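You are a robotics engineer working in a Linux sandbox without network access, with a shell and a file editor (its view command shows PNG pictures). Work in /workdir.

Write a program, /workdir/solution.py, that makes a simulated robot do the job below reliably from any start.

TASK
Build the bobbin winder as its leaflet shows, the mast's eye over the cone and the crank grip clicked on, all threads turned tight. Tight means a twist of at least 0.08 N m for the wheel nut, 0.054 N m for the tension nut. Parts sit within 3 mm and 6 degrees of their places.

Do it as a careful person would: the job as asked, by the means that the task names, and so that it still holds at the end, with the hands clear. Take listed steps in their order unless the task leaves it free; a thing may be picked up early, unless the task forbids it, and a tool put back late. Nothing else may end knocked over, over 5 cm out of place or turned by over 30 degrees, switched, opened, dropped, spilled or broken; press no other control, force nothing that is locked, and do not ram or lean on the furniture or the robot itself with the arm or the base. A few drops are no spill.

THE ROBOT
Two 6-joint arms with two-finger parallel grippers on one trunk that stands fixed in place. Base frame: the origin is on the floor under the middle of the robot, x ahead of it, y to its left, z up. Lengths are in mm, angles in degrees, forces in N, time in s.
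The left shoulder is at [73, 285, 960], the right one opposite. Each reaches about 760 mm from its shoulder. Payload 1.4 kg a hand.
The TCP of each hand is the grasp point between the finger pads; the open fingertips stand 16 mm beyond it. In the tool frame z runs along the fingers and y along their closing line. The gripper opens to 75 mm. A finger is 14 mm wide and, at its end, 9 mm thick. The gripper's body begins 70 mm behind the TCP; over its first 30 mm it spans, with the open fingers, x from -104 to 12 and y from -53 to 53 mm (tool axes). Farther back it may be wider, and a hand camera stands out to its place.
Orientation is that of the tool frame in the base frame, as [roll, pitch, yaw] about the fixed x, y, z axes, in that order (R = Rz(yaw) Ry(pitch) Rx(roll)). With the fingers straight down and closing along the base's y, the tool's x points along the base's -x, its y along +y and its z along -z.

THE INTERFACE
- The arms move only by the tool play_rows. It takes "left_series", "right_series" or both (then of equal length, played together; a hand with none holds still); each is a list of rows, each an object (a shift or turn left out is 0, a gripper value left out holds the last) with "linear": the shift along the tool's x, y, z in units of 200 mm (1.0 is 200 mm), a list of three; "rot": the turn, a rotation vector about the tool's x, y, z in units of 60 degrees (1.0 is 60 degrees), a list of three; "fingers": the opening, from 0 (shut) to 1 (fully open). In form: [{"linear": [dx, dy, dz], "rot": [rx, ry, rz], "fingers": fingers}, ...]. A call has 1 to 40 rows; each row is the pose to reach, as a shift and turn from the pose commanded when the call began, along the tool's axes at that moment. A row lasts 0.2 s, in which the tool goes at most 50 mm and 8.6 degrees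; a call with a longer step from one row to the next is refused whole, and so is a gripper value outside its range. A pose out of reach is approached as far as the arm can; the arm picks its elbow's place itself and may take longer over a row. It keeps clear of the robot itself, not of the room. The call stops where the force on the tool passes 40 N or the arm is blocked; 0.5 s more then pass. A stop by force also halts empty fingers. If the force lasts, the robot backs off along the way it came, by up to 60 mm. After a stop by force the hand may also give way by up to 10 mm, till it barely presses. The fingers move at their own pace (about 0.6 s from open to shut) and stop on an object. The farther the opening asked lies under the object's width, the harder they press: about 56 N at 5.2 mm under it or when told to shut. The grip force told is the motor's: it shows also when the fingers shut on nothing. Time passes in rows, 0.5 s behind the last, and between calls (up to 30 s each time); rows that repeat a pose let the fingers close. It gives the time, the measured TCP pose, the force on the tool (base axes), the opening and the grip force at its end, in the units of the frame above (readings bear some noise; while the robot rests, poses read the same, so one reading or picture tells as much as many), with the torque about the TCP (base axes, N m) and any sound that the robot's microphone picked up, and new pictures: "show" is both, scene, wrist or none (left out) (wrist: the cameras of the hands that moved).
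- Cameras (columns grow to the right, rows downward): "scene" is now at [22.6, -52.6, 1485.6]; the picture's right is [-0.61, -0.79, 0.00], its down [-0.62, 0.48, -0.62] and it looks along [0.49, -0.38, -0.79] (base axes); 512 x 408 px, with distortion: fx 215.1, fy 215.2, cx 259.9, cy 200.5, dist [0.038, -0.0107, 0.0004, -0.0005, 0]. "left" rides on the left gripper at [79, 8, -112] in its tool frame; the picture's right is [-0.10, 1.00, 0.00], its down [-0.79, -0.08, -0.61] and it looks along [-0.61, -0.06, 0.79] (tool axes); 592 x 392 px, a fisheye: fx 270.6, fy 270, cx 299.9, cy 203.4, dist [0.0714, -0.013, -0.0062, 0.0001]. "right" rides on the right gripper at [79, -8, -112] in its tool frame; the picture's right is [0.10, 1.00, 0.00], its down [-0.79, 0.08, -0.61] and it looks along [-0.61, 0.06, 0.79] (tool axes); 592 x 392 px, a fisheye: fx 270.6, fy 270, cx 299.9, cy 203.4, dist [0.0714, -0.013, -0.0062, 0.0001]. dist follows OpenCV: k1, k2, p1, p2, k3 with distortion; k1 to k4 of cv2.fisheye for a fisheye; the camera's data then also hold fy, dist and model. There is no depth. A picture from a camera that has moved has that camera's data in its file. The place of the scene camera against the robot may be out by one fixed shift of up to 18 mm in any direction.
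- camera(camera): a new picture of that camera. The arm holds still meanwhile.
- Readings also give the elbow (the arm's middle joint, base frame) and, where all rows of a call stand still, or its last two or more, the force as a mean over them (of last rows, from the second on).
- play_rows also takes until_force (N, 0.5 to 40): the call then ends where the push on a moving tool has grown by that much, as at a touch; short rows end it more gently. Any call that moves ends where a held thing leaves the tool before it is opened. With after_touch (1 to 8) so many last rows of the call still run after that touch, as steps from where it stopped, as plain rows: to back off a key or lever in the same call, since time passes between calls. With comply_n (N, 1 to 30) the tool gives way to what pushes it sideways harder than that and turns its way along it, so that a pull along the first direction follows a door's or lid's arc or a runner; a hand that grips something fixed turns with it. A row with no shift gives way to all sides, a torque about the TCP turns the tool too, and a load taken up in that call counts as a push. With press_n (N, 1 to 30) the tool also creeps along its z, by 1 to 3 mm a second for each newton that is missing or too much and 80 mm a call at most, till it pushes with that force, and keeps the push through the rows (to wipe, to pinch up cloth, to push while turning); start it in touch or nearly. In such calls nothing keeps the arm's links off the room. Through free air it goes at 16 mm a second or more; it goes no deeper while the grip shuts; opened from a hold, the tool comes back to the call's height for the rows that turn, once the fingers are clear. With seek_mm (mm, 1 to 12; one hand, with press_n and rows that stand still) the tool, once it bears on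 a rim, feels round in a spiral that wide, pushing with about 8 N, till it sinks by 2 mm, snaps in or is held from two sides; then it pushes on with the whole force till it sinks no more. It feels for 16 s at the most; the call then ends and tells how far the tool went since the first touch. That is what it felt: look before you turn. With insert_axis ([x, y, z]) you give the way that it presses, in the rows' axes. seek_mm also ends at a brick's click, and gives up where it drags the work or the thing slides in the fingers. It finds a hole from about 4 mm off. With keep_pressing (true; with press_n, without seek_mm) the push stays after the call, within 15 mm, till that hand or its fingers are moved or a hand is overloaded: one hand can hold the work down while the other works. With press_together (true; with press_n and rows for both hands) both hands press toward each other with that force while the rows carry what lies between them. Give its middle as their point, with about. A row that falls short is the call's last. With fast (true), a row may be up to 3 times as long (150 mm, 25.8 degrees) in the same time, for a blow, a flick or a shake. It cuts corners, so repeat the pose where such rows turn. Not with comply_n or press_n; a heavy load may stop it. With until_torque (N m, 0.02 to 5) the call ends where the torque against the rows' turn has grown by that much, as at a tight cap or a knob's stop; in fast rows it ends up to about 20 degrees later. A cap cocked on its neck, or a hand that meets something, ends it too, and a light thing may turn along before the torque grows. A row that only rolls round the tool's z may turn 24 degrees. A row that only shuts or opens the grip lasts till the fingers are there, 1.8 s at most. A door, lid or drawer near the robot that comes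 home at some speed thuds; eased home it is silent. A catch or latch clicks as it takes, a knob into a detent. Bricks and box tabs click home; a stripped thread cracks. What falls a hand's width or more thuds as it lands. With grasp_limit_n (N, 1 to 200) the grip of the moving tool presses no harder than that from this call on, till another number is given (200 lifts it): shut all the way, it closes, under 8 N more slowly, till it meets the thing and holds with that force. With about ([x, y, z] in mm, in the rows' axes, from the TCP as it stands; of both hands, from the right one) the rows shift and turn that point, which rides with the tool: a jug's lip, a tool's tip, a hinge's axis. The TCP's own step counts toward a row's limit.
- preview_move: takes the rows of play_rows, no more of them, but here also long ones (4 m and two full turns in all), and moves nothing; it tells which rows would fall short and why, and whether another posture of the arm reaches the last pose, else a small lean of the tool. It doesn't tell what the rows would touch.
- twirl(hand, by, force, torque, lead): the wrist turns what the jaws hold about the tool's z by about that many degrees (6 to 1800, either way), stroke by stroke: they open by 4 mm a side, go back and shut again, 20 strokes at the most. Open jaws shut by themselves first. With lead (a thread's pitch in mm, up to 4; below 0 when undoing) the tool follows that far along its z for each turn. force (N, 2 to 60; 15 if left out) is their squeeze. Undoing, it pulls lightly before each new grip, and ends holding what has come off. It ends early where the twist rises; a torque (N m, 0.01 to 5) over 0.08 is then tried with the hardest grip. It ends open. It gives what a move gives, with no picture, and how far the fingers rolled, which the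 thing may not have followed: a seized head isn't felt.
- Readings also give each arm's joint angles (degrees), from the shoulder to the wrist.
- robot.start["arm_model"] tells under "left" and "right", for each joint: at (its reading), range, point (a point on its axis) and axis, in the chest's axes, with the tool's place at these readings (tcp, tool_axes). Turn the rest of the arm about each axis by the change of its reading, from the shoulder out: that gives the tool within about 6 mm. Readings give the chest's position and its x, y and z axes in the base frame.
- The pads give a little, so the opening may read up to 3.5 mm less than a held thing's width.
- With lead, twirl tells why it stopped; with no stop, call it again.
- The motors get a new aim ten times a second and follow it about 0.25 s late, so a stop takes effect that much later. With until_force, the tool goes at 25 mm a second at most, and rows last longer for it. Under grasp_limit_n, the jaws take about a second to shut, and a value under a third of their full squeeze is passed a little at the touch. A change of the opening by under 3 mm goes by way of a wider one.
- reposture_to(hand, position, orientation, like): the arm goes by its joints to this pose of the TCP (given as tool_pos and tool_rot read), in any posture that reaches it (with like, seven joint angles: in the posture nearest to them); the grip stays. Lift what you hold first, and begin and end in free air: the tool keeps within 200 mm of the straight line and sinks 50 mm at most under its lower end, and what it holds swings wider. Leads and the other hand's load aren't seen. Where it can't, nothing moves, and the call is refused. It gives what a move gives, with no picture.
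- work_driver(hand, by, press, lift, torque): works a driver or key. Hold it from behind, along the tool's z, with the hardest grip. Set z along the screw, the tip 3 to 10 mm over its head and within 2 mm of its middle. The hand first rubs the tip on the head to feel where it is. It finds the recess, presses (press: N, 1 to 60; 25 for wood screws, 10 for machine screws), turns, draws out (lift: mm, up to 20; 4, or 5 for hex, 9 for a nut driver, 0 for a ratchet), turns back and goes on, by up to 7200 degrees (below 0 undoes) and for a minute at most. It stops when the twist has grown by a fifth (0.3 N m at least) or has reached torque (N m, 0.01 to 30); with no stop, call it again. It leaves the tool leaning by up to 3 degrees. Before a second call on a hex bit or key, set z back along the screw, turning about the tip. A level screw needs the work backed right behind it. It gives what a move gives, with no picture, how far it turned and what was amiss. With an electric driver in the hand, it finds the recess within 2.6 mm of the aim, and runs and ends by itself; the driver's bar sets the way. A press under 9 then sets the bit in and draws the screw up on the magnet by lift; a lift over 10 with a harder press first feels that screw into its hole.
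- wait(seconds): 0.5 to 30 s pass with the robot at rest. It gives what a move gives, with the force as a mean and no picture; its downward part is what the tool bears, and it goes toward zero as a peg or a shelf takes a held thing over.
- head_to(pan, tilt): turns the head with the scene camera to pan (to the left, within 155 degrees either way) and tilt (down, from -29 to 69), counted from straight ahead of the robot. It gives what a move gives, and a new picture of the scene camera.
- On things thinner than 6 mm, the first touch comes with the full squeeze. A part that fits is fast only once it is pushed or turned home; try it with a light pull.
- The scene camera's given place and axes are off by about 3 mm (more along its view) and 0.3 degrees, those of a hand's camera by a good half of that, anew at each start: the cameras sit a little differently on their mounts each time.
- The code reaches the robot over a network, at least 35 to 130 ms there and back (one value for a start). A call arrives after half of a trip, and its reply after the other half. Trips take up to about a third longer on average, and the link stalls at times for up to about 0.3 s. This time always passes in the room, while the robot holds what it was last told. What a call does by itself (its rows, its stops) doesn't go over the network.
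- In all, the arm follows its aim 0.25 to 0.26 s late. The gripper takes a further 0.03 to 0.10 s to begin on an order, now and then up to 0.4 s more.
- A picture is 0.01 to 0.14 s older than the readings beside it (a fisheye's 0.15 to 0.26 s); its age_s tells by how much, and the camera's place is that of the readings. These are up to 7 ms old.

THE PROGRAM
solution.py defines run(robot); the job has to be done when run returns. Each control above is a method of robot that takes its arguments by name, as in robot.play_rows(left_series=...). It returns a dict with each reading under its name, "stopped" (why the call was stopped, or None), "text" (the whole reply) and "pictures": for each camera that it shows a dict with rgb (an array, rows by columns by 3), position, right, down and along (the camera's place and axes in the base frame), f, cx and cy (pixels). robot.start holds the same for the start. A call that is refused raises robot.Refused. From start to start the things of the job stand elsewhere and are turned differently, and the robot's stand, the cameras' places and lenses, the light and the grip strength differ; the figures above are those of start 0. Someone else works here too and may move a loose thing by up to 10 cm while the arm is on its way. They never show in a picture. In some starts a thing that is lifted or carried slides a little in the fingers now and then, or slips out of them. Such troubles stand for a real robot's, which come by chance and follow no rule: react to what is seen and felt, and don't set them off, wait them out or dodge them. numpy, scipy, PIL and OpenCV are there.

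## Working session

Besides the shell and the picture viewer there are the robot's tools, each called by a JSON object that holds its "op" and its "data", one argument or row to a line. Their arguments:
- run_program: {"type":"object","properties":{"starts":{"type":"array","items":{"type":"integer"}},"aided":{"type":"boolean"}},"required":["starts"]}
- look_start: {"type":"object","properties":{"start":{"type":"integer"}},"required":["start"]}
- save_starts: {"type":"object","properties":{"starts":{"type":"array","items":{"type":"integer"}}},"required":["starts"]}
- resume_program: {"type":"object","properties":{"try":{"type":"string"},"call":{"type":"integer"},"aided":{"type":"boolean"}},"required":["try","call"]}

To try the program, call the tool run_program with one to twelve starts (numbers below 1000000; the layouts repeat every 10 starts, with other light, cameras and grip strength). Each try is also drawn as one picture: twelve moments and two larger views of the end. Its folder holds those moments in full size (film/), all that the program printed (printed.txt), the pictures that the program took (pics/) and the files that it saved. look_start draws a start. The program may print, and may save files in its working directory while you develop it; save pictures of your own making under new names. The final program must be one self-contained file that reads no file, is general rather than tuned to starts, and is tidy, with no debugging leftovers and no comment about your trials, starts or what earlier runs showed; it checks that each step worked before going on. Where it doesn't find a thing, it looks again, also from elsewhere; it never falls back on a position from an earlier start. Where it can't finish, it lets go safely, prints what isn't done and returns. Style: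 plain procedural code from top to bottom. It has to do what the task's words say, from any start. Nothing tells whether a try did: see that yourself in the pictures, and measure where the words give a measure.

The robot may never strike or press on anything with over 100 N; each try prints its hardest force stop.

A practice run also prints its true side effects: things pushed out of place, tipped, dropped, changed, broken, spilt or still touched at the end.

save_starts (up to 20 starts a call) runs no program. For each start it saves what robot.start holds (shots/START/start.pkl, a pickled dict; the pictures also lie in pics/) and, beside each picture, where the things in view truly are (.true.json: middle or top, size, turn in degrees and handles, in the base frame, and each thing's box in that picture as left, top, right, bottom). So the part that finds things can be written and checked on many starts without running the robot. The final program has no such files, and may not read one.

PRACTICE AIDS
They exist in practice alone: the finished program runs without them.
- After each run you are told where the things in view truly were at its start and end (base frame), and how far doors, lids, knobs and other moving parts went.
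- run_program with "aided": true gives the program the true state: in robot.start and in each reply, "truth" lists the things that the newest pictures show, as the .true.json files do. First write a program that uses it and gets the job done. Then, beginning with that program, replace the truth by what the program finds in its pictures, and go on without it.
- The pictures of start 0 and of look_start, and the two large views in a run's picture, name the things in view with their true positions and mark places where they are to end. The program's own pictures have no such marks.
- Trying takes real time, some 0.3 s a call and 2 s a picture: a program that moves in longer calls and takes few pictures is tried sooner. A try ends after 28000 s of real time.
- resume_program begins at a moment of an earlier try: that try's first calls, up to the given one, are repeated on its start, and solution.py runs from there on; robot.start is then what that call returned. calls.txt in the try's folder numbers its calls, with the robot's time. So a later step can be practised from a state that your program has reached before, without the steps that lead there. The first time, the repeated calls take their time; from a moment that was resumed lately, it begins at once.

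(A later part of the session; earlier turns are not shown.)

```bash
cd /workdir; ls; wc -l src/*; cat dev/build.sh; ls out | head -50; ls runs | tail -20
```

```text
__pycache__
dev
out
pics
runs
shots
solution.py
src
start0
    97 src/a_geometry.py
    81 src/b_kit.py
   432 src/c_arm.py
   338 src/d_see.py
   250 src/e_room.py
   293 src/f_find.py
   202 src/g_plan.py
   670 src/h_handle.py
  2363 total
#!/bin/sh
# usage: build.sh [experiment file]; "final" leaves the hook out
cd /workdir
if [ "$1" = final ]; then cat src/*.py > solution.py; else cat src/*.py dev/hook.py dev/aid.py $1 > solution.py; fi
python -m py_compile solution.py && wc -l solution.py
a.png
b.png
b1.png
cal1.pkl
cal3.pkl
cones.pkl
f1.txt
f2.txt
fric.pkl
lay0.png
lay1.png
lay2.png
maps.png
masts.pkl
picks
resid.pkl
side.png
src_015
src_018
src_023
src_024
src_025
src_027
state30.pkl
state35.pkl
top.png
truths.pkl
024_start62
024_start63
024_start64
024_start67
025_start70
025_start72
025_start74
025_start76
025_start78
026_start0
027_start80
027_start81
027_start82
027_start83
027_start84
027_start85
027_start86
027_start87
027_start88
027_start89
```

```bash
cd /workdir; cat src/a_geometry.py src/b_kit.py
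```

```text
"""Builds the bobbin winder in the order of its leaflet.

The head camera finds the bench and the winder's base. The hand cameras find the parts by fitting
their outlines, and the same fits calibrate the soft arms. Lengths are in mm; poses are 4 x 4
matrices in the robot's base frame.
"""
from types import SimpleNamespace as Record

import cv2
import numpy as np
from numpy.linalg import inv, norm
from scipy.spatial.transform import Rotation

HANDS = ("left", "right")
TABLE = 740.0
UP = np.array([0.0, 0.0, 1.0])

job = Record()      # all that is known about the robot, the room and the parts during a run


# ------------------------------------------------------------------ geometry

def unit(v):
    return v / np.maximum(norm(v, axis=-1, keepdims=True), 1e-9)


def pose(rotation=np.eye(3), place=(0, 0, 0)):
    rotation, place = np.asarray(rotation, float), np.asarray(place, float)
    T = np.zeros(np.broadcast_shapes(rotation.shape[:-2], place.shape[:-1]) + (4, 4))
    T[..., :3, :3], T[..., :3, 3], T[..., 3, 3] = rotation, place, 1
    return T


def shift(x, y, z):
    return pose(place=np.stack(np.broadcast_arrays(x, y, z), -1))


def turn(axis, degrees):
    """The pose of a turn about the x, y or z axis."""
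    angle = np.radians(degrees)
    i, j = {"x": (1, 2), "y": (2, 0), "z": (0, 1)}[axis]
    T = np.tile(np.eye(4), np.shape(angle) + (1, 1))
    T[..., i, i] = T[..., j, j] = np.cos(angle)
    T[..., j, i], T[..., i, j] = np.sin(angle), -np.sin(angle)
    return T


def motion(step):
    """The pose of six numbers: a rotation vector in degrees and a shift."""
    step = np.asarray(step, float)
    return pose(Rotation.from_rotvec(step[..., :3], degrees=True).as_matrix(), step[..., 3:])


def step_of(T):
    """The six numbers of a pose; the inverse of motion."""
    return np.concatenate([Rotation.from_matrix(T[..., :3, :3]).as_rotvec(degrees=True), T[..., :3, 3]], -1)


def apply(T, points):
    return np.asarray(points, float) @ np.swapaxes(T[..., :3, :3], -1, -2) + (
        T[..., None, :3, 3] if T.ndim > 2 else T[:3, 3])


def heading(v):
    return np.degrees(np.arctan2(v[..., 1], v[..., 0]))


def lean(T):
    """The angle between a pose's z axis and the vertical."""
    return np.degrees(np.arccos(np.clip(T[..., 2, 2], -1, 1)))


def wrap(degrees):
    return (degrees + 180) % 360 - 180


def aligned(a, b):
    """The shortest turn that takes direction a to direction b."""
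    axis = np.cross(unit(a), unit(b))
    return motion(np.r_[unit(axis) * np.degrees(np.arctan2(norm(axis), unit(a) @ unit(b))), 0, 0, 0])


def solid(profile, bore=0.0, at=np.eye(4), half=(0, 0), shows=True):
    """A turned body from (radius, height) pairs; with half, a slab with corners of that radius."""
    profile = np.array(profile, float)
    return Record(r=profile[:, 0], z=profile[:, 1], bore=bore, T=at, half=np.array(half, float), shows=shows)


def box(low, high):
    middle, half = np.add(low, high) / 2, np.subtract(high, low) / 2
    return solid([(0.1, low[2]), (0.1, high[2])], at=shift(middle[0], middle[1], 0), half=half[:2])


def bar(start, end, radius):
    along = np.subtract(end, start, dtype=float)
    return solid([(radius, 0), (radius, norm(along))], at=shift(*start) @ aligned(UP, along))


# ------------------------------------------------------------------ the kit

# Places on the winder's base, in its own frame.
PLATE = 20.0
AXLE, PIN, POST, HOLE, SOCKET = (52.0, 0.0), (108.2, 0.0), (-25.0, -25.0), (-95.0, -5.0), (-40.0, 33.0)
AXLE_TOP, PIN_TOP, POST_TOP, COLLAR_TOP, SOCKET_TOP = 57.0, 33.0, 64.2, 31.8, 30.0
CRANK, CRANK_TOP = (32.0, 0.0), 23.1       # the crank pin, on the wheel
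MAST_FOOT, MAST_TOP, MAST_EYE = 44.0, 155.5, np.subtract(HOLE, SOCKET)
STAND = 13.0        # the height of the board's stands


def ring(radius, height, bore):
    return [solid([(radius, 0.7), (radius, height)], bore)]


SHAPES = {
    "base": [solid([(12.4, 2.4), (12.4, PLATE)], half=(117.6, 37.6)),
             solid([(4.65, PLATE - 0.02), (4.65, PLATE + 0.02)], 4.6, shift(*HOLE, 0)),
             solid([(8, PLATE), (8, COLLAR_TOP), (2.8, COLLAR_TOP), (2.8, POST_TOP - 0.6), (2.2, POST_TOP)], at=shift(*POST, 0)),
             solid([(4, PLATE), (4, 51), (3, 51), (3, AXLE_TOP - 0.6), (2.4, AXLE_TOP)], at=shift(*AXLE, 0)),
             solid([(2.9, PLATE), (2.9, PIN_TOP)], at=shift(*PIN, 0)),
             solid([(2, PLATE), (2, SOCKET_TOP)], at=shift(*SOCKET, 0), half=(6.7, 6.7)),
             solid([(0.2, SOCKET_TOP - 0.02), (0.2, SOCKET_TOP + 0.02)], 0.1, shift(*SOCKET, 0), half=(4.4, 4.4))],
    "board": [solid([(0.1, 0.5), (0.1, 6)], half=(90, 25))] + [box((x - 6, -6, 6), (x + 6, 6, STAND)) for x in (-60, 0, 60)],
    "block": [solid([(0.1, 0.5), (0.1, 22)], half=(46, 22))],
    "washer": ring(10.7, 5, 4.5),
    "wheel": [solid([(41.7, 1), (41.7, 9.9), (12.9, 9.9), (12.9, 26)], 4.2),
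              solid([(2.45, 9.9), (2.45, CRANK_TOP)], at=shift(*CRANK, 0))],
    "wheel nut": ring(10.9, 11, 3.3),
    "crank grip": [solid([(5.9, 0.4), (5.9, 12), (8.3, 21.9), (8.4, 29.8), (4.9, 34)])],
    "spindle": [solid([(12.5, 0), (12.5, 2.5), (8.9, 2.5), (8.9, 22.4), (2.7, 22.4), (2.7, 37)])],
    "tyre": ring(13.5, 9, 9.5),
    "bobbin": [solid([(10.1, 0.7), (10.1, 1.4), (4.5, 1.4), (4.5, 11.3), (10.1, 11.3), (10.1, 12)], 3.1)],
    "disc": [solid([(6, 0), (13.2, 2.8), (13.2, 3.7), (6, 5)], 3.1)],
    "spring": ring(5.4, 16, 4.0),
    "tension nut": ring(8.7, 10, 3.5),
    "rod": [solid([(4.4, 0), (4.4, 13), (3, 13), (3, 85)])],
    "seat": [solid([(22.9, 0.6), (22.9, 3.1), (11.3, 3.1), (9.5, 28)], 3.2)],
    "cone": [solid([(20.1, 0), (18.3, 5.5), (17.45, 30), (15.2, 60), (13.5, 83.7), (12.35, 86.2), (12.35, 95)], 8.2)],
    "mast": [box((-4, -4, 0), (4, 4, MAST_FOOT)), bar((0, 0, MAST_FOOT), (0, 0, MAST_TOP), 2),
             bar((0, 0, MAST_TOP), (*0.9 * MAST_EYE, MAST_TOP), 2), solid([(7, -1.6), (7, 1.6)], 3.8, shift(*MAST_EYE, MAST_TOP))],
}

# The cone's orange thread, and the white collar that hides some of it.
WINDING = [solid([(18.2, 5.85), (17.35, 30), (15, 60), (13.3, 83.7), (12.25, 86.2)]), solid([(12.25, 86), (12.25, 95)], shows=False)]

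# Colours, as logarithms: how much lighter (0 for any lightness), redder and yellower than the table.
WOOD, BRASS, STEEL, BLACK = (0, 0.29, 0.37), (0, 0.25, 0.84), (0.25, 0, 0), (-0.65, 0, 0)
LOOKS = {"board": WOOD, "block": WOOD, "washer": BRASS, "wheel": (0, 1.02, 0.07), "wheel nut": BLACK, "crank grip": WOOD,
         "spindle": STEEL, "tyre": BLACK, "bobbin": (0, -0.26, -0.12), "disc": (0.4, 0.02, 0.01), "spring": STEEL,
         "tension nut": BRASS, "rod": (0, 0.05, 0.03), "seat": (0.4, 0.01, 0.05), "cone": (0, 0.62, 0.81), "mast": (0, 0, 0)}


WEIGHTS = {"wheel": 0.6, "spindle": 0.5, "mast": 0.35, "rod": 0.2, "cone": 0.25}      # N; the other parts weigh little


def placed(shape, T):
    return [Record(**{**vars(s), "T": T @ s.T}) for s in shape]


def step(kind, host, at, mouth, rest, top=None, twist=0.0):
    """A step of the leaflet: on its host, the part enters at the height mouth and comes to rest; top is the host's highest point there."""
    return Record(kind=kind, host=host, at=at, mouth=mouth, rest=rest, top=top or mouth, twist=twist)


STEPS = [step("washer", "base", AXLE, AXLE_TOP, PLATE),
         step("wheel", "base", AXLE, AXLE_TOP, 25.0),
         step("wheel nut", "base", AXLE, AXLE_TOP, 51.0, twist=0.08),
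         step("crank grip", "wheel", CRANK, CRANK_TOP, 10.0),
         step("spindle", "base", PIN, PIN_TOP, PLATE),
         step("tyre", "spindle", (0, 0), 22.4, 4.0, top=37.0),
         step("bobbin", "spindle", (0, 0), 37.0, 22.4),
         step("disc", "base", POST, POST_TOP, 32.0),
         step("disc", "base", POST, POST_TOP, 37.0),
         step("spring", "base", POST, POST_TOP, 42.0),
         step("tension nut", "base", POST, POST_TOP, 58.0, twist=0.054),
         step("rod", "base", HOLE, PLATE, 6.0),
         step("seat", "rod", (0, 0), 85.0, 14.0),
         step("cone", "rod", (0, 0), 85.0, 18.0),
         step("mast", "base", SOCKET, SOCKET_TOP, 6.0)]
```

```bash
cd /workdir; cat src/c_arm.py
```

```text
# ------------------------------------------------------------------ the arms

# Joints, in degrees: azimuth, shoulder, elbow, wrist pitch, wrist yaw and roll.
JOINT_LOW = np.array([-120, -80, 28, -84, -83, -113.0])
JOINT_HIGH = np.array([120, 110, 160, 84, 83, 113.0])
UPPER_ARM, FOREARM, FOREARM_CRANK, WRIST = 264.0, 252.24, 13.76, 74.0
FLANGE_TO_TCP = shift(-44, 0, -166.3) @ turn("y", 180)
SAG = np.array([0, 0.25, -0.14, 0.3, 1.1, 0])       # degrees per 100 mm of the hand's lever

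# An arm's faults: offsets of its six joints, the turn and shift of its camera, the lean of its foot.
USUAL_FAULT = np.array([0, -1.7, 1.5, -1.4, 0, 0, 0, 0, 0, 0, 0, 0, 0, -0.5])
FAULT_SPREAD = np.array([0.9, 1.2, 0.9, 1.5, 1.8, 2.2, 0.25, 0.25, 0.25, 1.6, 1.6, 2.2, 0.8, 1.0])
AS_READ = np.zeros(14)


def other(hand):
    return HANDS[hand == "left"]


def shoulder(hand):
    return np.array([60.0, 300.0 if hand == "left" else -300.0, 960.0])


def root(hand, fault):
    fault = job.arms[hand].fault if fault is None else fault
    return shift(*shoulder(hand)) @ turn("x", fault[..., 12]) @ turn("y", fault[..., 13])


def links(hand, q, fault=None):
    """The frames of the six joints and, last, of the tool."""
    q = np.moveaxis(np.asarray(q, float), -1, 0)
    frames = [root(hand, fault) @ turn("z", q[0])]
    for offset, axis, angle in (((20, 0, 0), "y", q[1]), ((0, 0, UPPER_ARM), "y", q[2] - 90),
                                ((245, 0, 60), "y", q[3] - 90), ((0, 0, -WRIST), "x", q[4]), ((0, 0, 0), "z", q[5])):
        frames.append(frames[-1] @ shift(*offset) @ turn(axis, angle))
    return frames + [frames[-1] @ FLANGE_TO_TCP]


def tool_at(hand, q, fault=None):
    return links(hand, q, fault)[-1]


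def joints_for(hand, T, fault=None):
    """The angles of the links that put the tool at T, or stretch toward it."""
    flange = inv(root(hand, fault)) @ T @ inv(FLANGE_TO_TCP)
    centre = flange[..., :3, 3]
    azimuth = heading(centre)
    M = turn("z", -azimuth) @ flange
    pitch = np.arctan2(M[..., 0, 2], M[..., 2, 2])
    out = np.hypot(centre[..., 0], centre[..., 1]) + WRIST * np.sin(pitch) - 20
    high = centre[..., 2] + WRIST * np.cos(pitch)
    bend = np.arccos(np.clip((out ** 2 + high ** 2 - UPPER_ARM ** 2 - FOREARM ** 2) / (2 * UPPER_ARM * FOREARM), -1, 1))
    upper = np.degrees(np.arctan2(out, high) - np.arctan2(FOREARM * np.sin(bend), UPPER_ARM + FOREARM * np.cos(bend)))
    elbow = np.degrees(bend) + FOREARM_CRANK
    return np.stack([azimuth, upper, elbow, np.degrees(pitch) - upper - elbow + 180,
                     -np.degrees(np.arcsin(np.clip(M[..., 1, 2], -1, 1))), heading(M[..., 1, 1::-1])], -1)


def jacobian(hand, q, point):
    """How far a point of the tool moves for one degree of each joint (6 x 3)."""
    frames = links(hand, q)
    place = (frames[-1] @ np.r_[point, 1])[..., :3]
    return np.radians(np.stack([np.cross(F[..., :3, axis], place - F[..., :3, 3])
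                                for F, axis in zip(frames, (2, 1, 1, 1, 0, 2))], -2))


def levers(hand, q):
    """The lever of the hand's weight about each joint, in units of 100 mm."""
    return -np.degrees(jacobian(hand, q, (-44, 0, -130))[..., 2]) / 100


def bend(hand, q, play=0.0, fault=None):
    """How far the links truly lie from the joint readings."""
    fault = job.arms[hand].fault if fault is None else fault
    return fault[..., :6] + SAG * levers(hand, q) + np.r_[play, 0, 0, 0, 0, 0]


def tool(hand):
    """Where the tool truly is."""
    arm = job.arms[hand]
    return tool_at(hand, arm.q + bend(hand, arm.q, arm.play))


def room_in_joints(hand, q):
    """Degrees from these true joints to the nearest limit; negative where the pose is out of reach. A stretched elbow gains little."""
    q = q - job.arms[hand].fault[:6]
    return np.minimum((q - JOINT_LOW) * (1, 1, 0.4, 1, 1, 1), JOINT_HIGH - q).min(-1)


def within_reach(q):
    """The nearest joints inside their limits; the shoulder and the wrist make up for an elbow that can't stretch so far."""
    stretch = np.maximum(JOINT_LOW[2] + 0.5 - q[..., 2:3], 0)
    return np.clip(q + stretch * (0, -0.5, 1, -0.5, 0, 0), JOINT_LOW + 0.3, JOINT_HIGH - 0.3)


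def pointing(yaw, tilt):
    """The tool's orientation with the fingers down, tilted forward toward the direction yaw."""
    return turn("z", yaw) @ turn("y", 180 - np.asarray(tilt))


# ------------------------------------------------------------------ keeping clear

# Balls that fill the hand: x, y, z and radius in the tool frame; a finger's y counts from its pad.
FINGER_BALLS = np.array([(x, r, z, r) for z, r, xs in (
    (11.5, 4.5, (2.5, -2.5)), (5, 4.5, (2.5, -2.5)), (-1, 4.5, (2.5, -6, -14, -22, -30.5)), (-10, 4.5, (2.5, -8, -19, -30)),
    (-21, 7.5, (0.5, -15, -31, -46.5)), (-43, 11, (-2, -25, -48, -72)), (-58, 13, (-3, -31, -60, -88))) for x in xs])
FINGER_STEPS = [(-34, 3), (-52, -15), (-80, -35), (-97, -48)]      # x and z of the corners that stand out behind a fingertip
HAND_BALLS = np.array([(x, y, -86, 18) for x in (-89, -61, -33, -4) for y in (-38, -13, 13, 38)]
                      + [(-44, 0, -122, 48), (-44, 0, -166, 45), (25, 0, -130, 12), (55, 0, -126, 14), (87, 0, -120, 26)])


def part_balls(shape):
    balls = []
    for s in shape:
        z = np.linspace(s.z[0], s.z[-1], int((s.z[-1] - s.z[0]) / 8) + 2)
        r = np.interp(z, s.z, s.r) + s.half.max()
        for height, radius in zip(z, r):
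            angles = np.radians(np.arange(0, 360, 30 if radius > 15 else 90 if radius > 6 else 360))
            ball = min(radius, 6)
            rim = (radius - ball) * np.column_stack([np.cos(angles), np.sin(angles), 0 * angles]) + height * UP
            balls.append(np.column_stack([apply(s.T, rim), np.full(len(rim), ball)]))
    return np.vstack(balls)


def hand_balls(width, load=None):
    """The balls of a hand at this opening, with a load (shape, pose in the hand) if given."""
    finger = FINGER_BALLS + [0, width / 2, 0, 0]
    balls = [finger, finger * [1, -1, 1, 1], HAND_BALLS]
    return np.vstack(balls + ([part_balls(placed(*load))] if load else []))


def arm_balls(hand, q, in_hand):
    """Middles (pose, ball, 3) and radii of the balls that fill an arm at these true joints."""
    frames = links(hand, q)
    elbow, wrist = frames[2][..., None, :3, 3], frames[3][..., None, :3, 3]
    forearm = elbow + np.linspace(0, 1, 6)[:, None] * (wrist - elbow)
    motor = apply(frames[3], [(50, 0, -WRIST)])
    return (np.concatenate([apply(frames[-1], in_hand[:, :3]), forearm, motor], -2),
            np.r_[in_hand[:, 3], np.full(6, 55), 48])


def load_of(hand):
    part = job.arms[hand].holds
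    return (part.shape, part.in_hand) if part else None


def slabs_of(solids):
    """Rounded slabs (inverse pose, half sides, corner radius, half height, padding) that fill these padded solids."""
    return [(inv(s.T @ shift(0, 0, (s.z[i] + s.z[i + 1]) / 2)), s.half, max(s.r[i:i + 2]), (s.z[i + 1] - s.z[i]) / 2, pad)
            for s, pad in solids for i in range(len(s.z) - 1) if s.z[i + 1] - s.z[i] > 0.5]


def obstacles(hand=None, skip=(), room=True, parked=False):
    """The slabs of the room, the things that aren't held or skipped and, given a hand, the other arm."""
    solids = job.room + job.unknown if room else []
    for thing in job.things:
        if thing.T is not None and not any(thing is t for t in list(skip) + [arm.holds for arm in job.arms.values()]):
            solids += [(s, 0.0) for s in placed(thing.shape, thing.T)]
    slabs = slabs_of(solids)
    if hand:
        hand = other(hand)
        middles, radii = arm_balls(hand, joints_for(hand, parking(hand) if parked else tool(hand)), hand_balls(75))
        slabs += [(shift(*-m), np.zeros(2), 0, 0, r + (12 if r > 15 else 3)) for m, r in zip(middles, radii)]
    return slabs


def clearance(middles, radii, slabs, enough=40.0):
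    """For each pose and each slab, the least gap between the pose's balls and that slab, up to enough."""
    flat, count = middles.reshape(-1, 3), len(radii)
    gaps, radii = np.full((len(slabs), len(flat) // count), enough), np.resize(radii, len(flat))
    low, high = (flat - radii[:, None]).min(0) - enough, (flat + radii[:, None]).max(0) + enough
    for least, (back, half, corner, tall, pad) in zip(gaps, slabs):
        centre = -back[:3, 3] @ back[:3, :3]
        extent = abs(back[:3, :3].T) @ np.r_[half + corner, tall] + pad
        if np.any(centre - extent > high) or np.any(centre + extent < low):
            continue
        near = np.flatnonzero(abs(flat[:, 2] - centre[2]) < extent[2] + radii + enough)
        local = abs(apply(back, flat[near]))
        side = local[:, :2] - half
        out = np.hypot(*np.maximum(side, 0).T) + np.minimum(np.maximum(*side.T), 0) - corner
        over = local[:, 2] - tall
        gap = np.hypot(np.maximum(out, 0), np.maximum(over, 0)) + np.minimum(np.maximum(out, over), 0)
        np.minimum.at(least, near // count, gap - pad - radii[near])
    return gaps.T.reshape(middles.shape[:-2] + (len(slabs),))


def gaps_at(hand, tools, width, slabs, load=None):
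    """The arm's gaps to the slabs at each of these tool poses; -99 where it can't reach."""
    q = joints_for(hand, tools)
    reached = room_in_joints(hand, q) > 0
    gaps = np.full(reached.shape + (len(slabs),), -99.0)
    if reached.any():
        gaps[reached] = clearance(*arm_balls(hand, q[reached], hand_balls(width, load)), slabs)
    return gaps


def find_path(hand, goal, width):
    """True joints from here to goal, through as few free points as it takes, or None."""
    start, slabs = joints_for(hand, tool(hand)), obstacles(hand)
    balls = hand_balls(max(width, job.arms[hand].width), load_of(hand))
    ends, radii = arm_balls(hand, np.array([start, goal]), balls)
    end_gaps = clearance(ends, radii, slabs)

    def free(a, b, margin):
        middles, _ = arm_balls(hand, np.linspace(a, b, int(abs(b - a).max() / 1.5) + 2), balls)
        away = norm(middles[:, None, 0] - ends[:, 0], axis=-1)[..., None]
        return np.all(clearance(middles, radii, slabs) > np.minimum((end_gaps + margin / 180 * away).min(1) - 2, margin))

    if free(start, goal, 22):
        return [start, goal]
    for count, margin, raised in ((1, 22, False), (2, 22, True), (2, 22, False), (2, 12, True), (2, 12, False), (3, 8, False)):
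        share = np.sort(job.rng.uniform(0, 1, (150, count, 1)), 1)
        scatter = job.rng.uniform(0.3, 1.6, (150, 1, 1)) * job.rng.normal([0, -12, 3, 0, 0, 0], [7, 10, 12, 14, 7, 12], (150, count, 6))
        ways = start + share * (goal - start) + scatter
        if raised:
            ways = joints_for(hand, pose(place=job.rng.normal([-15, 0, 90], [35, 35, 40], (150, 2, 3))) @ tool_at(hand, [start, goal]))
        ways = np.clip(ways, JOINT_LOW + 5, JOINT_HIGH - 5)
        ways = ways[clearance(*arm_balls(hand, ways, balls), slabs).min((1, 2)) > margin]
        paths = sorted(([start, *way, goal] for way in ways), key=lambda p: norm(np.diff(p, axis=0), axis=1).sum())
        for path in paths[:40]:
            if all(free(a, b, margin) for a, b in zip(path, path[1:])):
                return path
    return None


# ------------------------------------------------------------------ moving

FRICTION = np.array([0.23, 0.36, 0.28, 0.22, 0.22, 0.2])       # degrees by which a link trails its aim
DROOP = np.array([0, 0, -0.1, 0, 0, 0])
STIFFNESS = np.array([1.4, 1.4, 1.4, 0.175, 0.175, 0.175])      # N m per degree
BACKLASH = 0.11


class Trouble(Exception):
    """A step did not go as planned."""


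def reading(reply, hand):
    return pose(Rotation.from_euler("xyz", reply[hand + "_tool_rot"], degrees=True).as_matrix(), reply[hand + "_tool_pos"])


def note_aim(hand, T):
    """Notes that the robot's commanded pose has become T."""
    arm = job.arms[hand]
    arm.aim, arm.goal, arm.led, arm.way = T, tool(hand), arm.q, np.zeros(6)


def note_readings(reply):
    for hand, arm in job.arms.items():
        q = joints_for(hand, reading(reply, hand), AS_READ)
        if arm.q is not None:
            arm.play = np.clip(arm.play - (q - arm.q)[0], -BACKLASH, BACKLASH)
        arm.q, arm.width = q, reply[hand + "_grip_width"]
        if arm.aim is None or reply.get("stopped"):
            note_aim(hand, reading(reply, hand))
    job.heard += [line for line in reply["text"].splitlines() if line.startswith("heard")]
    job.reply = reply
    return reply


def call(control, **arguments):
    try:
        return note_readings(getattr(job.robot, control)(**arguments))
    except job.robot.Refused as refusal:
        raise Trouble(f"{control} was refused: {refusal}") from refusal


def take_over(hand):
    """Commands the pose that the arm has reached. Rows count from the commanded pose, and a stop leaves that only roughly known."""
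    reply = job.reply
    try:
        call("reposture_to", hand=hand, position=reply[hand + "_tool_pos"], orientation=reply[hand + "_tool_rot"],
             like=reply[hand + "_joint angles"])
    except Trouble:
        return
    note_aim(hand, reading(reply, hand))


def play(hand, aims, width=None, **options):
    """Plays one row for each set of joint aims; steps that are too long for a row are split."""
    arm, poses = job.arms[hand], []
    for T in tool_at(hand, within_reach(np.array(aims)), AS_READ):
        last = poses[-1] if poses else arm.aim
        step = step_of(inv(last) @ T)
        count = int(max(norm(step[:3]) / 8, norm(step[3:]) / 46)) + 1
        poses += [last @ motion(step * (i + 1) / count) for i in range(count)]
    for first in range(0, len(poses), 40):
        steps = step_of(inv(arm.aim) @ np.array(poses[first:first + 40]))
        rows = [{"linear": (s[3:] / 200).tolist(), "rot": (s[:3] / 60).tolist()} for s in steps]
        if width is not None:
            for row in rows:
                row["fingers"] = float(np.clip(width / 75, 0, 1))
        arm.aim = poses[first:first + 40][-1]
        reply = call("play_rows", **{hand + "_series": rows}, **options)
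        if "out of reach" in reply["text"] and not reply["stopped"]:
            note_aim(hand, reading(reply, hand))
            take_over(hand)
            reply = {**reply, "stopped": "a pose was out of reach"}
        if reply["stopped"]:
            break
    return reply


def yielding(hand, q, point, forces):
    """The degrees by which the joints give way to a force on a point of the tool."""
    return np.sum(np.degrees(jacobian(hand, q, point)) * forces[..., None, :], -1) / 1000 / STIFFNESS


def force_through(hand, true, width=None, **options):
    """Aims at these joints in turn, ahead of their friction, whatever the tool meets; it presses about 0.5 N per mm."""
    arm, aims = job.arms[hand], []
    carried = yielding(hand, true, arm.holds.in_hand[:3, 3], WEIGHTS.get(arm.holds.kind, 0.05) * UP) if arm.holds else 0 * true
    for q, extra in zip(true - bend(hand, true - bend(hand, true)), carried):
        arm.way, arm.led = np.clip(arm.way + (q - arm.led) / 0.06, -1, 1), q
        aims.append(q + extra + DROOP + FRICTION * arm.way)
    arm.goal = tool_at(hand, true[-1])
    return play(hand, [*aims, aims[-1]], width, **options)


def follow(hand, true, width=None):
    """Leads the links through these angles in free air."""
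    arm = job.arms[hand]
    reply = force_through(hand, true, width)
    if reply["stopped"]:
        raise Trouble(f"the {hand} arm was stopped: {reply['stopped']}")
    if norm((tool(hand) - arm.goal)[:3, 3]) > 22:
        take_over(hand)
        raise Trouble(f"something holds the {hand} arm back")


def line(hand, start, end, step):
    """Joints along the straight way between two tool poses, about step mm apart."""
    turning, moving = step_of(inv(start) @ end)[:3], end[:3, 3] - start[:3, 3]
    count = int(max(norm(moving) / step, norm(turning) / (0.25 * step + 1))) + 1
    share = np.arange(1, count + 1)[:, None] / count
    true = joints_for(hand, pose(place=share * moving) @ start @ motion(share * np.r_[turning, 0, 0, 0]))
    if not np.all(room_in_joints(hand, true) > -2.5):
        raise Trouble(f"the {hand} arm can't reach that far")
    return true


def slide(hand, T, step=12.0, width=None):
    follow(hand, line(hand, tool(hand), T, step), width)


def way_down(hand, T, rise):
    """Joints that come straight down to T from rise mm above it, after each has taken up its friction."""
    true = joints_for(hand, shift(0, 0, np.linspace(rise, 0, int(rise / 1.5) + 2)) @ T)
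    swerve = np.maximum(0.4 - abs(true[2] - true[0]), 0) * np.sign(true[-1] - true[0] + 0.01)
    true[:2] -= [swerve, swerve / 2]
    return np.vstack([line(hand, tool(hand), shift(0, 0, rise - 1) @ T, 8), true[:1], true])


def arrive(hand, T, within=1.3):
    aim = T
    for _ in range(3):
        follow(hand, way_down(hand, aim, 6))
        miss = (T - tool(hand))[:3, 3]
        if norm(miss) < within:
            return
        aim = shift(*np.clip(0.8 * miss, -1.5, 1.5)) @ aim


def press(hand, T, step=2.5):
    return force_through(hand, line(hand, job.arms[hand].goal, T, step))


def loaded(hand, tools, point, forces):
    """Joints to aim at, so that a point of the tool pushes with these forces when the tool is at these poses."""
    q = joints_for(hand, tools)
    return q + yielding(hand, q, point, forces)


def push_down(hand, point, newtons):
    return force_through(hand, loaded(hand, tool(hand), point, -newtons * np.minimum(np.linspace(0.15, 1.3, 9), 1)[:, None] * UP))


def land(hand, T, point, newtons):
    """Comes down on the pose T, in which this point of the tool should touch something, and presses straight down."""
    near = way_down(hand, shift(0, 0, 1.5) @ T, 4)
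    force_through(hand, np.vstack([near, near[[-1, -1]], loaded(hand, T, point, -newtons * np.array([0.3, 0.6, 1, 1, 1])[:, None] * UP)]))


def relax(hand):
    """Stops pressing."""
    arm = job.arms[hand]
    arm.goal, arm.led, arm.way = tool(hand), arm.q, np.zeros(6)
    play(hand, [arm.q + DROOP] * 2)


def travel(hand, T, width=None):
    """Takes the tool to T on a free way."""
    if not is_parked(other(hand)) and not np.allclose(T, parking(hand)):
        travel(other(hand), parking(other(hand)))
    take_over(hand)
    goal = joints_for(hand, T)
    path = find_path(hand, goal, width or 0) if room_in_joints(hand, goal) > -1.5 else None
    if path is None:
        raise Trouble(f"no free way for the {hand} arm")
    rows = []
    for a, b in zip(path, path[1:]):
        tools = tool_at(hand, np.linspace(a, b, 9))
        steps = step_of(inv(tools[:-1]) @ tools[1:])
        count = int(max(norm(steps[:, :3], axis=1).sum() / 5.5, norm(steps[:, 3:], axis=1).sum() / 26)) + 2
        share = np.arange(1, count + 1) / count
        rows.append(a + (share - 0.09 * np.sin(2 * np.pi * share))[:, None] * (b - a))
    follow(hand, np.vstack(rows), width)


def grip(hand, width, force=200.0):
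    """Sets the opening; the arm holds still."""
    rows = [{"fingers": float(np.clip(width / 75, 0, 1))}] * 2
    return call("play_rows", **{hand + "_series": rows}, grasp_limit_n=float(force))


def has_hold(hand):
    return job.arms[hand].width > 0.9


def parking(hand):
    return shift(*shoulder(hand) + [170, 0, 50]) @ pointing(0, 12)


def is_parked(hand):
    return norm(tool(hand)[:3, 3] - parking(hand)[:3, 3]) < 25


def park(hand):
    if not is_parked(hand):
        travel(hand, parking(hand))
```

```bash
cd /workdir; cat src/d_see.py
```

```text
# ------------------------------------------------------------------ pictures

# Ridges of the +y finger that show in its hand's camera, from the pad outward.
FINGER_BACK = np.array([(5.9, 2.7, 14.7), (7.75, 6.4, -14.3), (8.4, 14.5, -35.3)])
FINGER_FRONT = np.array([(-6.4, 0, 14.7), (-17.1, 0, 2.7), (-34.6, 0, -24.3)])


def camera_pose(picture):
    left, _, right = np.linalg.svd(np.column_stack([picture["right"], picture["down"], picture["along"]]))
    return pose(left @ right, picture["position"])


def project(view, points):
    """Pixels of points that are given in the camera's frame."""
    lens, k = view.lens, view.lens["dist"]
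    x, y, z = np.moveaxis(points, -1, 0)
    r = np.hypot(x, y) + 1e-9
    if lens["model"] == "fisheye":
        angle = np.minimum(np.arctan2(r, z), 1.5)
        scale = angle * np.polyval([*k[::-1], 1], angle ** 2) / r
        x, y = x * scale, y * scale
    else:
        x, y = x / np.maximum(z, r / 1.8), y / np.maximum(z, r / 1.8)
        q = x * x + y * y
        scale = np.polyval([k[4], k[1], k[0], 1], q)
        x, y = x * scale + 2 * k[2] * x * y + k[3] * (q + 2 * x * x), y * scale + k[2] * (q + 2 * y * y) + 2 * k[3] * x * y
    return np.stack([x * lens["f"] + lens["cx"], y * lens["fy"] + lens["cy"]], -1)


def pixels(view, points):
    return project(view, apply(inv(view.T), points))


def rays(view, uv):
    """Directions in the base frame of these pixels."""
    lens = view.lens
    matrix = np.array([[lens["f"], 0, lens["cx"]], [0, lens["fy"], lens["cy"]], [0, 0, 1]])
    undistort = cv2.fisheye.undistortPoints if lens["model"] == "fisheye" else cv2.undistortPoints
    xy = undistort(np.array(uv, float).reshape(-1, 1, 2), matrix, np.array(lens["dist"], float))[:, 0]
    return unit(np.column_stack([xy, np.ones(len(xy))])) @ view.T[:3, :3].T


def at_height(view, uv, z):
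    along = rays(view, uv)
    return view.T[:3, 3] + along * ((z - view.T[2, 3]) / np.minimum(along[:, 2:], -0.02))


def sample(image, uv, smooth=cv2.INTER_LINEAR):
    """The image's values at these pixels; zero outside it."""
    flat = np.reshape(uv, (-1, 2)).astype(np.float32)
    padded = np.resize(flat, (len(flat) // 1024 + 1, 1024, 2))
    values = cv2.remap(image, padded, None, smooth).reshape(-1, *image.shape[2:])
    return values[:len(flat)].reshape(np.shape(uv)[:-1] + image.shape[2:])


def shown(view, uv):
    return sample(view.open, uv, cv2.INTER_NEAREST) > 0


def mount(hand, fault=None):
    """The camera's pose in the tool frame."""
    arm = job.arms[hand]
    return arm.mount @ motion((arm.fault if fault is None else fault)[..., 6:12])


def eye_of(view, fault=None):
    return tool_at(view.hand, view.q + bend(view.hand, view.q, view.play, fault), fault) @ mount(view.hand, fault)


def slopes_of(image):
    logs = cv2.GaussianBlur(np.log(image.astype(np.float32) + 20), (0, 0), 0.9)
    return cv2.Sobel(logs, -1, 1, 0) / 8, cv2.Sobel(logs, -1, 0, 1) / 8


def only_orange(view):
    """The view of how orange things are, in which light and shade make no edges."""
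    r, _, b = np.moveaxis(view.rgb.astype(np.float32), 2, 0)
    image = np.dstack([60 + 250 * np.clip((r - b) / (r + b + 15), 0, 0.75), 150 + 0 * r, 150 + 0 * r])
    return Record(**{**vars(view), "rgb": image, "slopes": slopes_of(image)})


def view_of(picture, hand=None):
    """A picture with its camera's pose and a mask of the pixels that the hand leaves open."""
    lens = {key: picture[key] for key in ("f", "fy", "cx", "cy", "dist", "model")}
    view = Record(rgb=picture["rgb"], slopes=slopes_of(picture["rgb"]), lens=lens, hand=hand, T=camera_pose(picture), maps={})
    view.open = np.zeros(view.rgb.shape[:2], np.uint8)
    view.open[3:-3, 3:-3] = 1
    if hand:
        arm = job.arms[hand]
        view.q, view.play, view.width = arm.q, arm.play, arm.width
        view.T = eye_of(view)
        rows, columns = np.indices(view.open.shape)
        view.open[np.hypot(columns - lens["cx"], rows - lens["cy"]) > 300] = 0
        hidden = np.zeros_like(view.open)
        hidden[272:, 125:475] = 1
        outline = np.vstack([[(6, 0, 15)], FINGER_BACK, [(8, 23, -48), (8, 26, -66), (-20, 20, -75), (-60, 0, -62)], FINGER_FRONT[::-1]])
        for side in (1, -1):
            finger = (outline + [0, arm.width / 2, 0]) * [1, side, 1]
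            cv2.fillPoly(hidden, [project(view, apply(inv(mount(hand)), finger)).round().astype(np.int32)], 1)
        view.open[cv2.dilate(hidden, np.ones((5, 5), np.uint8)) > 0] = 0
    return view


def look(hand):
    return view_of(job.robot.camera(camera=hand)["pictures"][hand], hand)


# ------------------------------------------------------------------ outlines

def circuit(s, gap):
    """Centres and outward directions of points round a solid."""
    a, b = s.half
    count = max(4, int(np.pi / 2 * s.r.max() / gap)) if s.r.max() > 1 else 1
    corners = np.array([(a, b), (-a, b), (-a, -b), (a, -b), (a, b)])
    centres, angles = [], []
    for k in range(4):
        straight = int(np.ceil(norm(corners[k + 1] - corners[k]) / gap))
        share = np.r_[np.zeros(count), (np.arange(straight) + 0.5) / max(straight, 1)]
        centres.append(corners[k] + share[:, None] * (corners[k + 1] - corners[k]))
        angles.append((k + np.r_[(np.arange(count) + 0.5) / count, np.ones(straight)]) * np.pi / 2)
    centres, angles = np.vstack(centres), np.concatenate(angles)
    return np.column_stack([centres, 0 * angles]), np.column_stack([np.cos(angles), np.sin(angles), 0 * angles])


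def solid_edges(s, eye, gap):
    """Rows of place, tangent, outward direction and weight (1 for the outline, 0.5 for a ridge)."""
    eye = apply(inv(s.T), eye)
    centres, out = circuit(s, gap)
    r, z = np.r_[s.bore, s.r, s.bore, s.bore], np.r_[s.z[0], s.z, s.z[-1], s.z[0]]
    dr, dz = np.diff(r), np.diff(z)
    length = np.hypot(dr, dz) + 1e-9
    nr, nz = dz / length, -dr / length
    facing = nr[:, None] * (np.sum((eye - centres) * out, 1) - r[:-1, None]) + nz[:, None] * (eye[2] - z[:-1, None])
    rows = []
    for i in range(1, len(r) - (1 if s.bore else 2)):
        below, above = facing[i - 1] > 0, facing[i] > 0
        if dr[i - 1] * dz[i] - dz[i - 1] * dr[i] > 0:
            sharp = nr[i - 1] * nr[i] + nz[i - 1] * nz[i] < 0.75
            rows.append(np.column_stack([centres + r[i] * out + z[i] * UP, np.cross(UP, out),
                                         unit((nr[i - 1] + nr[i]) * out + (nz[i - 1] + nz[i]) * UP),
                                         np.where(below != above, 1, 0.5)])[(below != above) | (below & sharp)])
    corner = abs(out[:, :2]).min(1) > 1e-6
    for i in np.flatnonzero(dz[:len(r) - 3] > 1.5):
        before, after = np.roll(facing[i], 1), np.roll(facing[i], -1)
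        lines = [(out[k], centres[k], 0.5) for k in np.flatnonzero(corner & (before > 0) & (after > 0) & (r[i] < 1))]
        for k in np.flatnonzero((facing[i] > 0) != (after > 0)):
            share, j = facing[i, k] / (facing[i, k] - after[k]), (k + 1) % len(out)
            lines.append((unit(out[k] + share * (out[j] - out[k])), centres[k if corner[k] else j], 1))
        for side, centre, weight in lines:
            count = int(length[i] / gap) + 1
            along = (np.arange(count)[:, None] + 0.5) / count
            rest = np.r_[unit(dr[i] * side + dz[i] * UP), nr[i] * side + nz[i] * UP, weight]
            rows.append(np.column_stack([centre + (r[i] + along * dr[i]) * side + (z[i] + along * dz[i]) * UP, np.tile(rest, (count, 1))]))
    E = np.vstack(rows)
    return np.column_stack([apply(s.T, E[:, :3]), E[:, 3:6] @ s.T[:3, :3].T, E[:, 6:9] @ s.T[:3, :3].T, E[:, 9]])


def hides(s, points, eye, grow=0.0):
    """Which points the solid hides from the eye."""
    back = inv(s.T)
    points = apply(back, points)
    way = apply(back, eye) - points
    way[abs(way) < 1e-6] = 1e-6
    wide = s.half + s.r.max() + grow
    a, b = (np.r_[-wide, s.z[0] - grow] - points) / way, (np.r_[wide, s.z[-1] + grow] - points) / way
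    enter, leave = np.maximum(np.minimum(a, b).max(1), 0), np.minimum(np.maximum(a, b).min(1), 1)
    hit = leave > enter
    if hit.any():
        share = enter[hit, None] + (leave - enter)[hit, None] * (np.arange(24) + 0.5) / 24
        inside = points[hit, None] + share[..., None] * way[hit, None]
        radius = norm(np.maximum(abs(inside[..., :2]) - s.half, 0), axis=-1)
        hit[hit] = ((radius < np.interp(inside[..., 2], s.z, s.r) + grow) & (radius >= s.bore - grow)).any(1)
    return hit


def outline(view, shape, T, cover=()):
    """The edges of a shape at T that neither it nor the solids in cover hide, in the shape's frame."""
    eye = apply(inv(T), view.T[:3, 3])
    gap = np.clip(norm(eye) / 130, 1, 3)
    E = np.vstack([solid_edges(s, eye, gap * (2.5 if s.half.max() > 20 else 1)) for s in shape if s.shows])
    for s in shape:
        E = E[~hides(s, E[:, :3] + 0.3 * E[:, 6:9] + 0.3 * unit(eye - E[:, :3]), eye)]
    for s in cover:
        E = E[~hides(s, apply(T, E[:, :3] + 2.5 * unit(eye - E[:, :3])), view.T[:3, 3], 0.8)]
    return E


def in_picture(view, E, T):
    """Pixels and outward normals of edge points."""
    seen = inv(view.T) @ T
    uv, ahead, outside = project(view, apply(seen, E[:, :3] + 0.1 * np.array([0 * E[:, :3], E[:, 3:6], E[:, 6:9]])))
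    normal = unit(ahead - uv)[:, ::-1] * [1, -1]
    return uv, normal * np.where(np.sum(normal * (outside - uv), 1) < 0, -1, 1)[:, None]


def nearest_edges(image, uv, normal, reach):
    """Distance along each normal to the likeliest edge in the picture, and that edge's contrast."""
    offsets = np.arange(-reach - 1, reach + 1.01, 0.5)
    colours = sample(image, uv[:, None] + offsets[:, None] * normal[:, None], cv2.INTER_CUBIC)
    slope = norm(colours[:, 2:] - colours[:, :-2], axis=2)
    contrast = (slope / (colours[:, 1:-1].mean(2) + 25))[:, 1:-1]
    contrast = contrast * ((slope[:, 1:-1] >= slope[:, :-2]) & (slope[:, 1:-1] > slope[:, 2:]))
    best = np.argmax(np.clip(contrast, 0, 0.15) ** 0.5 * np.exp(-0.5 * (offsets[2:-2] / (0.6 * reach)) ** 2), 1)
    i = np.arange(len(uv))
    a, b, c = slope[i, best], slope[i, best + 1], slope[i, best + 2]
    return offsets[best + 2] + 0.25 * np.clip((a - c) / np.minimum(a - 2 * b + c, -1e-6), -1, 1), contrast[i, best]


def fit_edges(view, edges_at, T, spread, reaches, expected=None):
    """Fits edges to the picture from the pose T on. spread is the doubt about the expected pose.

    Gives the pose, what the picture tells about it (info), the share of edges that were met
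    (score) and their number.
    """
    image, expected, grown = view.rgb.astype(np.float32), T if expected is None else expected, 0.0
    prior = np.zeros((7, 7))
    prior[:6, :6], prior[6, 6] = inv(spread) if np.ndim(spread) == 2 else np.diag(1 / np.square(spread)), 1 / 0.3 ** 2
    for reach in reaches:
        E, uv, normal = edges_at(T)
        if len(E) < 8:
            return Record(T=expected, info=np.zeros((6, 6)), score=0.0, count=0, view=view)
        offset, contrast = nearest_edges(image, uv, normal, reach)
        offset = offset - grown
        met = np.clip(contrast / 0.06, 0, 1) ** 2 / (1 + (offset / (0.3 * reach + 0.2)) ** 2) ** 2
        moved = project(view, apply(inv(view.T) @ T, E[:, :3] + 0.05 * np.eye(3)[:, None]))
        slopes = np.sum((moved - uv) * normal, -1).T / 0.05
        J = np.column_stack([np.radians(np.cross(E[:, :3], slopes)), slopes, np.ones(len(E))])
        weight = met * E[:, 9] / (0.45 * reach) ** 2
        info = J.T @ (J * weight[:, None])
        step = np.linalg.solve(info + prior, J.T @ (weight * offset) - prior @ np.r_[step_of(inv(expected) @ T), grown])
        T, grown = T @ motion(step[:6]), grown + step[6]
    info = info[:6, :6] - np.outer(info[6, :6], info[6, :6]) / (info[6, 6] + prior[6, 6])
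    return Record(T=T, info=info, score=np.average(met, weights=E[:, 9]), count=len(E), view=view)


def visible_edges(view, shape, T, cover):
    E = outline(view, shape, T, cover)
    uv, normal = in_picture(view, E, T)
    keep = shown(view, uv)
    return E[keep], uv[keep], normal[keep]


def outline_strength(view, shape, T, poses, cover):
    """How strongly the picture shows the outline that the shape has at T, when it is moved to each of these poses."""
    E, _, normal = visible_edges(view, shape, T, cover)
    if len(E) <= 8:
        return np.zeros(len(poses))
    some = slice(None, None, len(E) // 110 + 1)
    places = pixels(view, apply(poses, E[some, :3]))
    across = sample(view.slopes[0], places) * normal[some, :1] + sample(view.slopes[1], places) * normal[some, 1:]
    return (np.minimum(norm(across, axis=-1), 0.1) * shown(view, places)) @ E[some, 9] / E[some, 9].sum()


def fit(view, shape, T, spread, search=0.0, cover=(), guesses=(np.eye(4),)):
    """Fits a shape that is expected at T. Each guess about it is first shifted by up to search mm on the level."""
    starts, distance = [(0, T)], norm(T[:3, 3] - view.T[:3, 3])
    reaches = (7, 5, 4, 3, 3, 2, 2) if len(guesses) > 1 else (4, 3, 3, 2, 2)
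    if shape is SHAPES["cone"] and norm((T - view.T)[:2, 3]) > 0.35 * distance:
        view, shape, reaches = only_orange(view), WINDING, (9, 6, 4, 3, 2, 2)
    if search:
        grid = np.arange(0, search + 0.1, distance / 200)
        grid = np.r_[-grid[:0:-1], grid]
        shifts = np.stack(np.meshgrid(grid, grid, [0]), -1).reshape(-1, 3)
        for start in T @ np.array(guesses):
            scores = outline_strength(view, shape, start, pose(place=shifts) @ start, cover)
            scores *= 1 - 0.2 * (norm(shifts, axis=1) / search) ** 2
            for _ in range(max(3 // len(guesses), 1) if scores.any() else 0):
                best = shifts[np.argmax(scores)]
                starts.append((scores.max(), shift(*best) @ start))
                scores[norm(shifts - best, axis=1) < distance / 70] = 0
    starts.sort(key=lambda start: -start[0])
    return max((fit_edges(view, lambda at: visible_edges(view, shape, at, cover), start, spread, reaches, T)
                for rating, start in starts[:4] if rating >= 0.8 * starts[0][0]), key=lambda found: found.score)


def leaning(views, shape, T, most, cover):
    """The pose T, leaned about its foot by up to most degrees to where the pictures show the shape best."""
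    tips = np.stack(np.meshgrid(*[np.linspace(-1, 1, 25)] * 2), -1).reshape(-1, 2)
    tips = tips[norm(tips, axis=1) <= 1]
    poses = T @ motion(np.pad(most * tips, ((0, 0), (0, 4))))
    scores = sum(outline_strength(view, shape, T, poses, cover) for view in views)
    return poses[np.argmax((scores + 0.001) * (1 - 0.1 * norm(tips, axis=1)))]


def fit_fingers(view):
    rows = []
    for ridge, out in ((FINGER_BACK, (0, 1, 0)), (FINGER_FRONT, (-1, -1, 0))):
        for a, b in zip(ridge, ridge[1:]):
            points = a + np.linspace(0.08, 0.92, 12)[:, None] * (b - a) + [0, view.width / 2, 0]
            rows.append(np.column_stack([points, np.tile(np.r_[unit(b - a), out, 1], (12, 1))]))
    E = np.vstack(rows)
    E = np.vstack([E, E * [1, -1, 1, 1, -1, 1, 1, -1, 1, 1]])
    return fit_edges(view, lambda at: (E, *in_picture(view, E, at)), view.T @ inv(mount(view.hand)),
                     (0.3, 0.3, 0.3, 2, 2, 2), (8, 6, 4, 3, 2, 2))


# ------------------------------------------------------------------ calibration

def remember(found, site=None):
    """Keeps a fit for the calibration: of a thing that stands at this site, or of the hand's own fingers."""
    view = found.view
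    doubt = np.array([0.15, 0.15, 0.15, 0.6, 0.6, 0.6] if site else [0.1, 0.1, 0.1, 0.5, 0.5, 0.5])
    weight = found.info - found.info @ np.linalg.solve(found.info + np.diag(doubt ** -2), found.info)
    job.sightings.append(Record(hand=view.hand, q=view.q, play=view.play, seen=inv(view.T) @ found.T,
                                weight=weight, site=site, slopes=None))


def sighting_miss(s, fault):
    if s.site is None:
        return step_of(mount(s.hand, fault) @ s.seen)
    return step_of(inv(s.site.T) @ eye_of(s, fault) @ s.seen)


def calibrate():
    """Adjusts both arms' faults, and the sites, to all sightings."""
    sites, size = list({id(s.site): s.site for s in job.sightings if s.site}.values()), len(USUAL_FAULT)
    column = {id(site): 2 * size + 3 * i for i, site in enumerate(sites)}
    prior = np.r_[np.tile(FAULT_SPREAD, 2), np.full(3 * len(sites), 30.0)] ** -2
    for _ in range(3):
        info = np.diag(prior)
        pull = prior * np.concatenate([USUAL_FAULT - job.arms[hand].fault for hand in HANDS] + [np.zeros(3 * len(sites))])
        for s in job.sightings:
            fault = job.arms[s.hand].fault
            miss = sighting_miss(s, fault)
            if s.slopes is None:
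                s.slopes = (sighting_miss(s, fault + 0.01 * np.eye(size)) - miss).T / 0.01
            J, used = s.slopes, size * HANDS.index(s.hand) + np.arange(size)
            if s.site:
                J, used = np.column_stack([J, -np.eye(6)[:, 2:5]]), np.r_[used, column[id(s.site)] + np.arange(3)]
            weight = s.weight / (1 + miss @ s.weight @ miss / 20)
            info[np.ix_(used, used)] += J.T @ weight @ J
            pull[used] -= J.T @ weight @ miss
        step = np.linalg.solve(info, pull)
        for i, hand in enumerate(HANDS):
            job.arms[hand].fault = job.arms[hand].fault + step[size * i:size * (i + 1)]
        for site in sites:
            site.T = site.T @ motion(np.r_[0, 0, step[column[id(site)]:][:3], 0])
```

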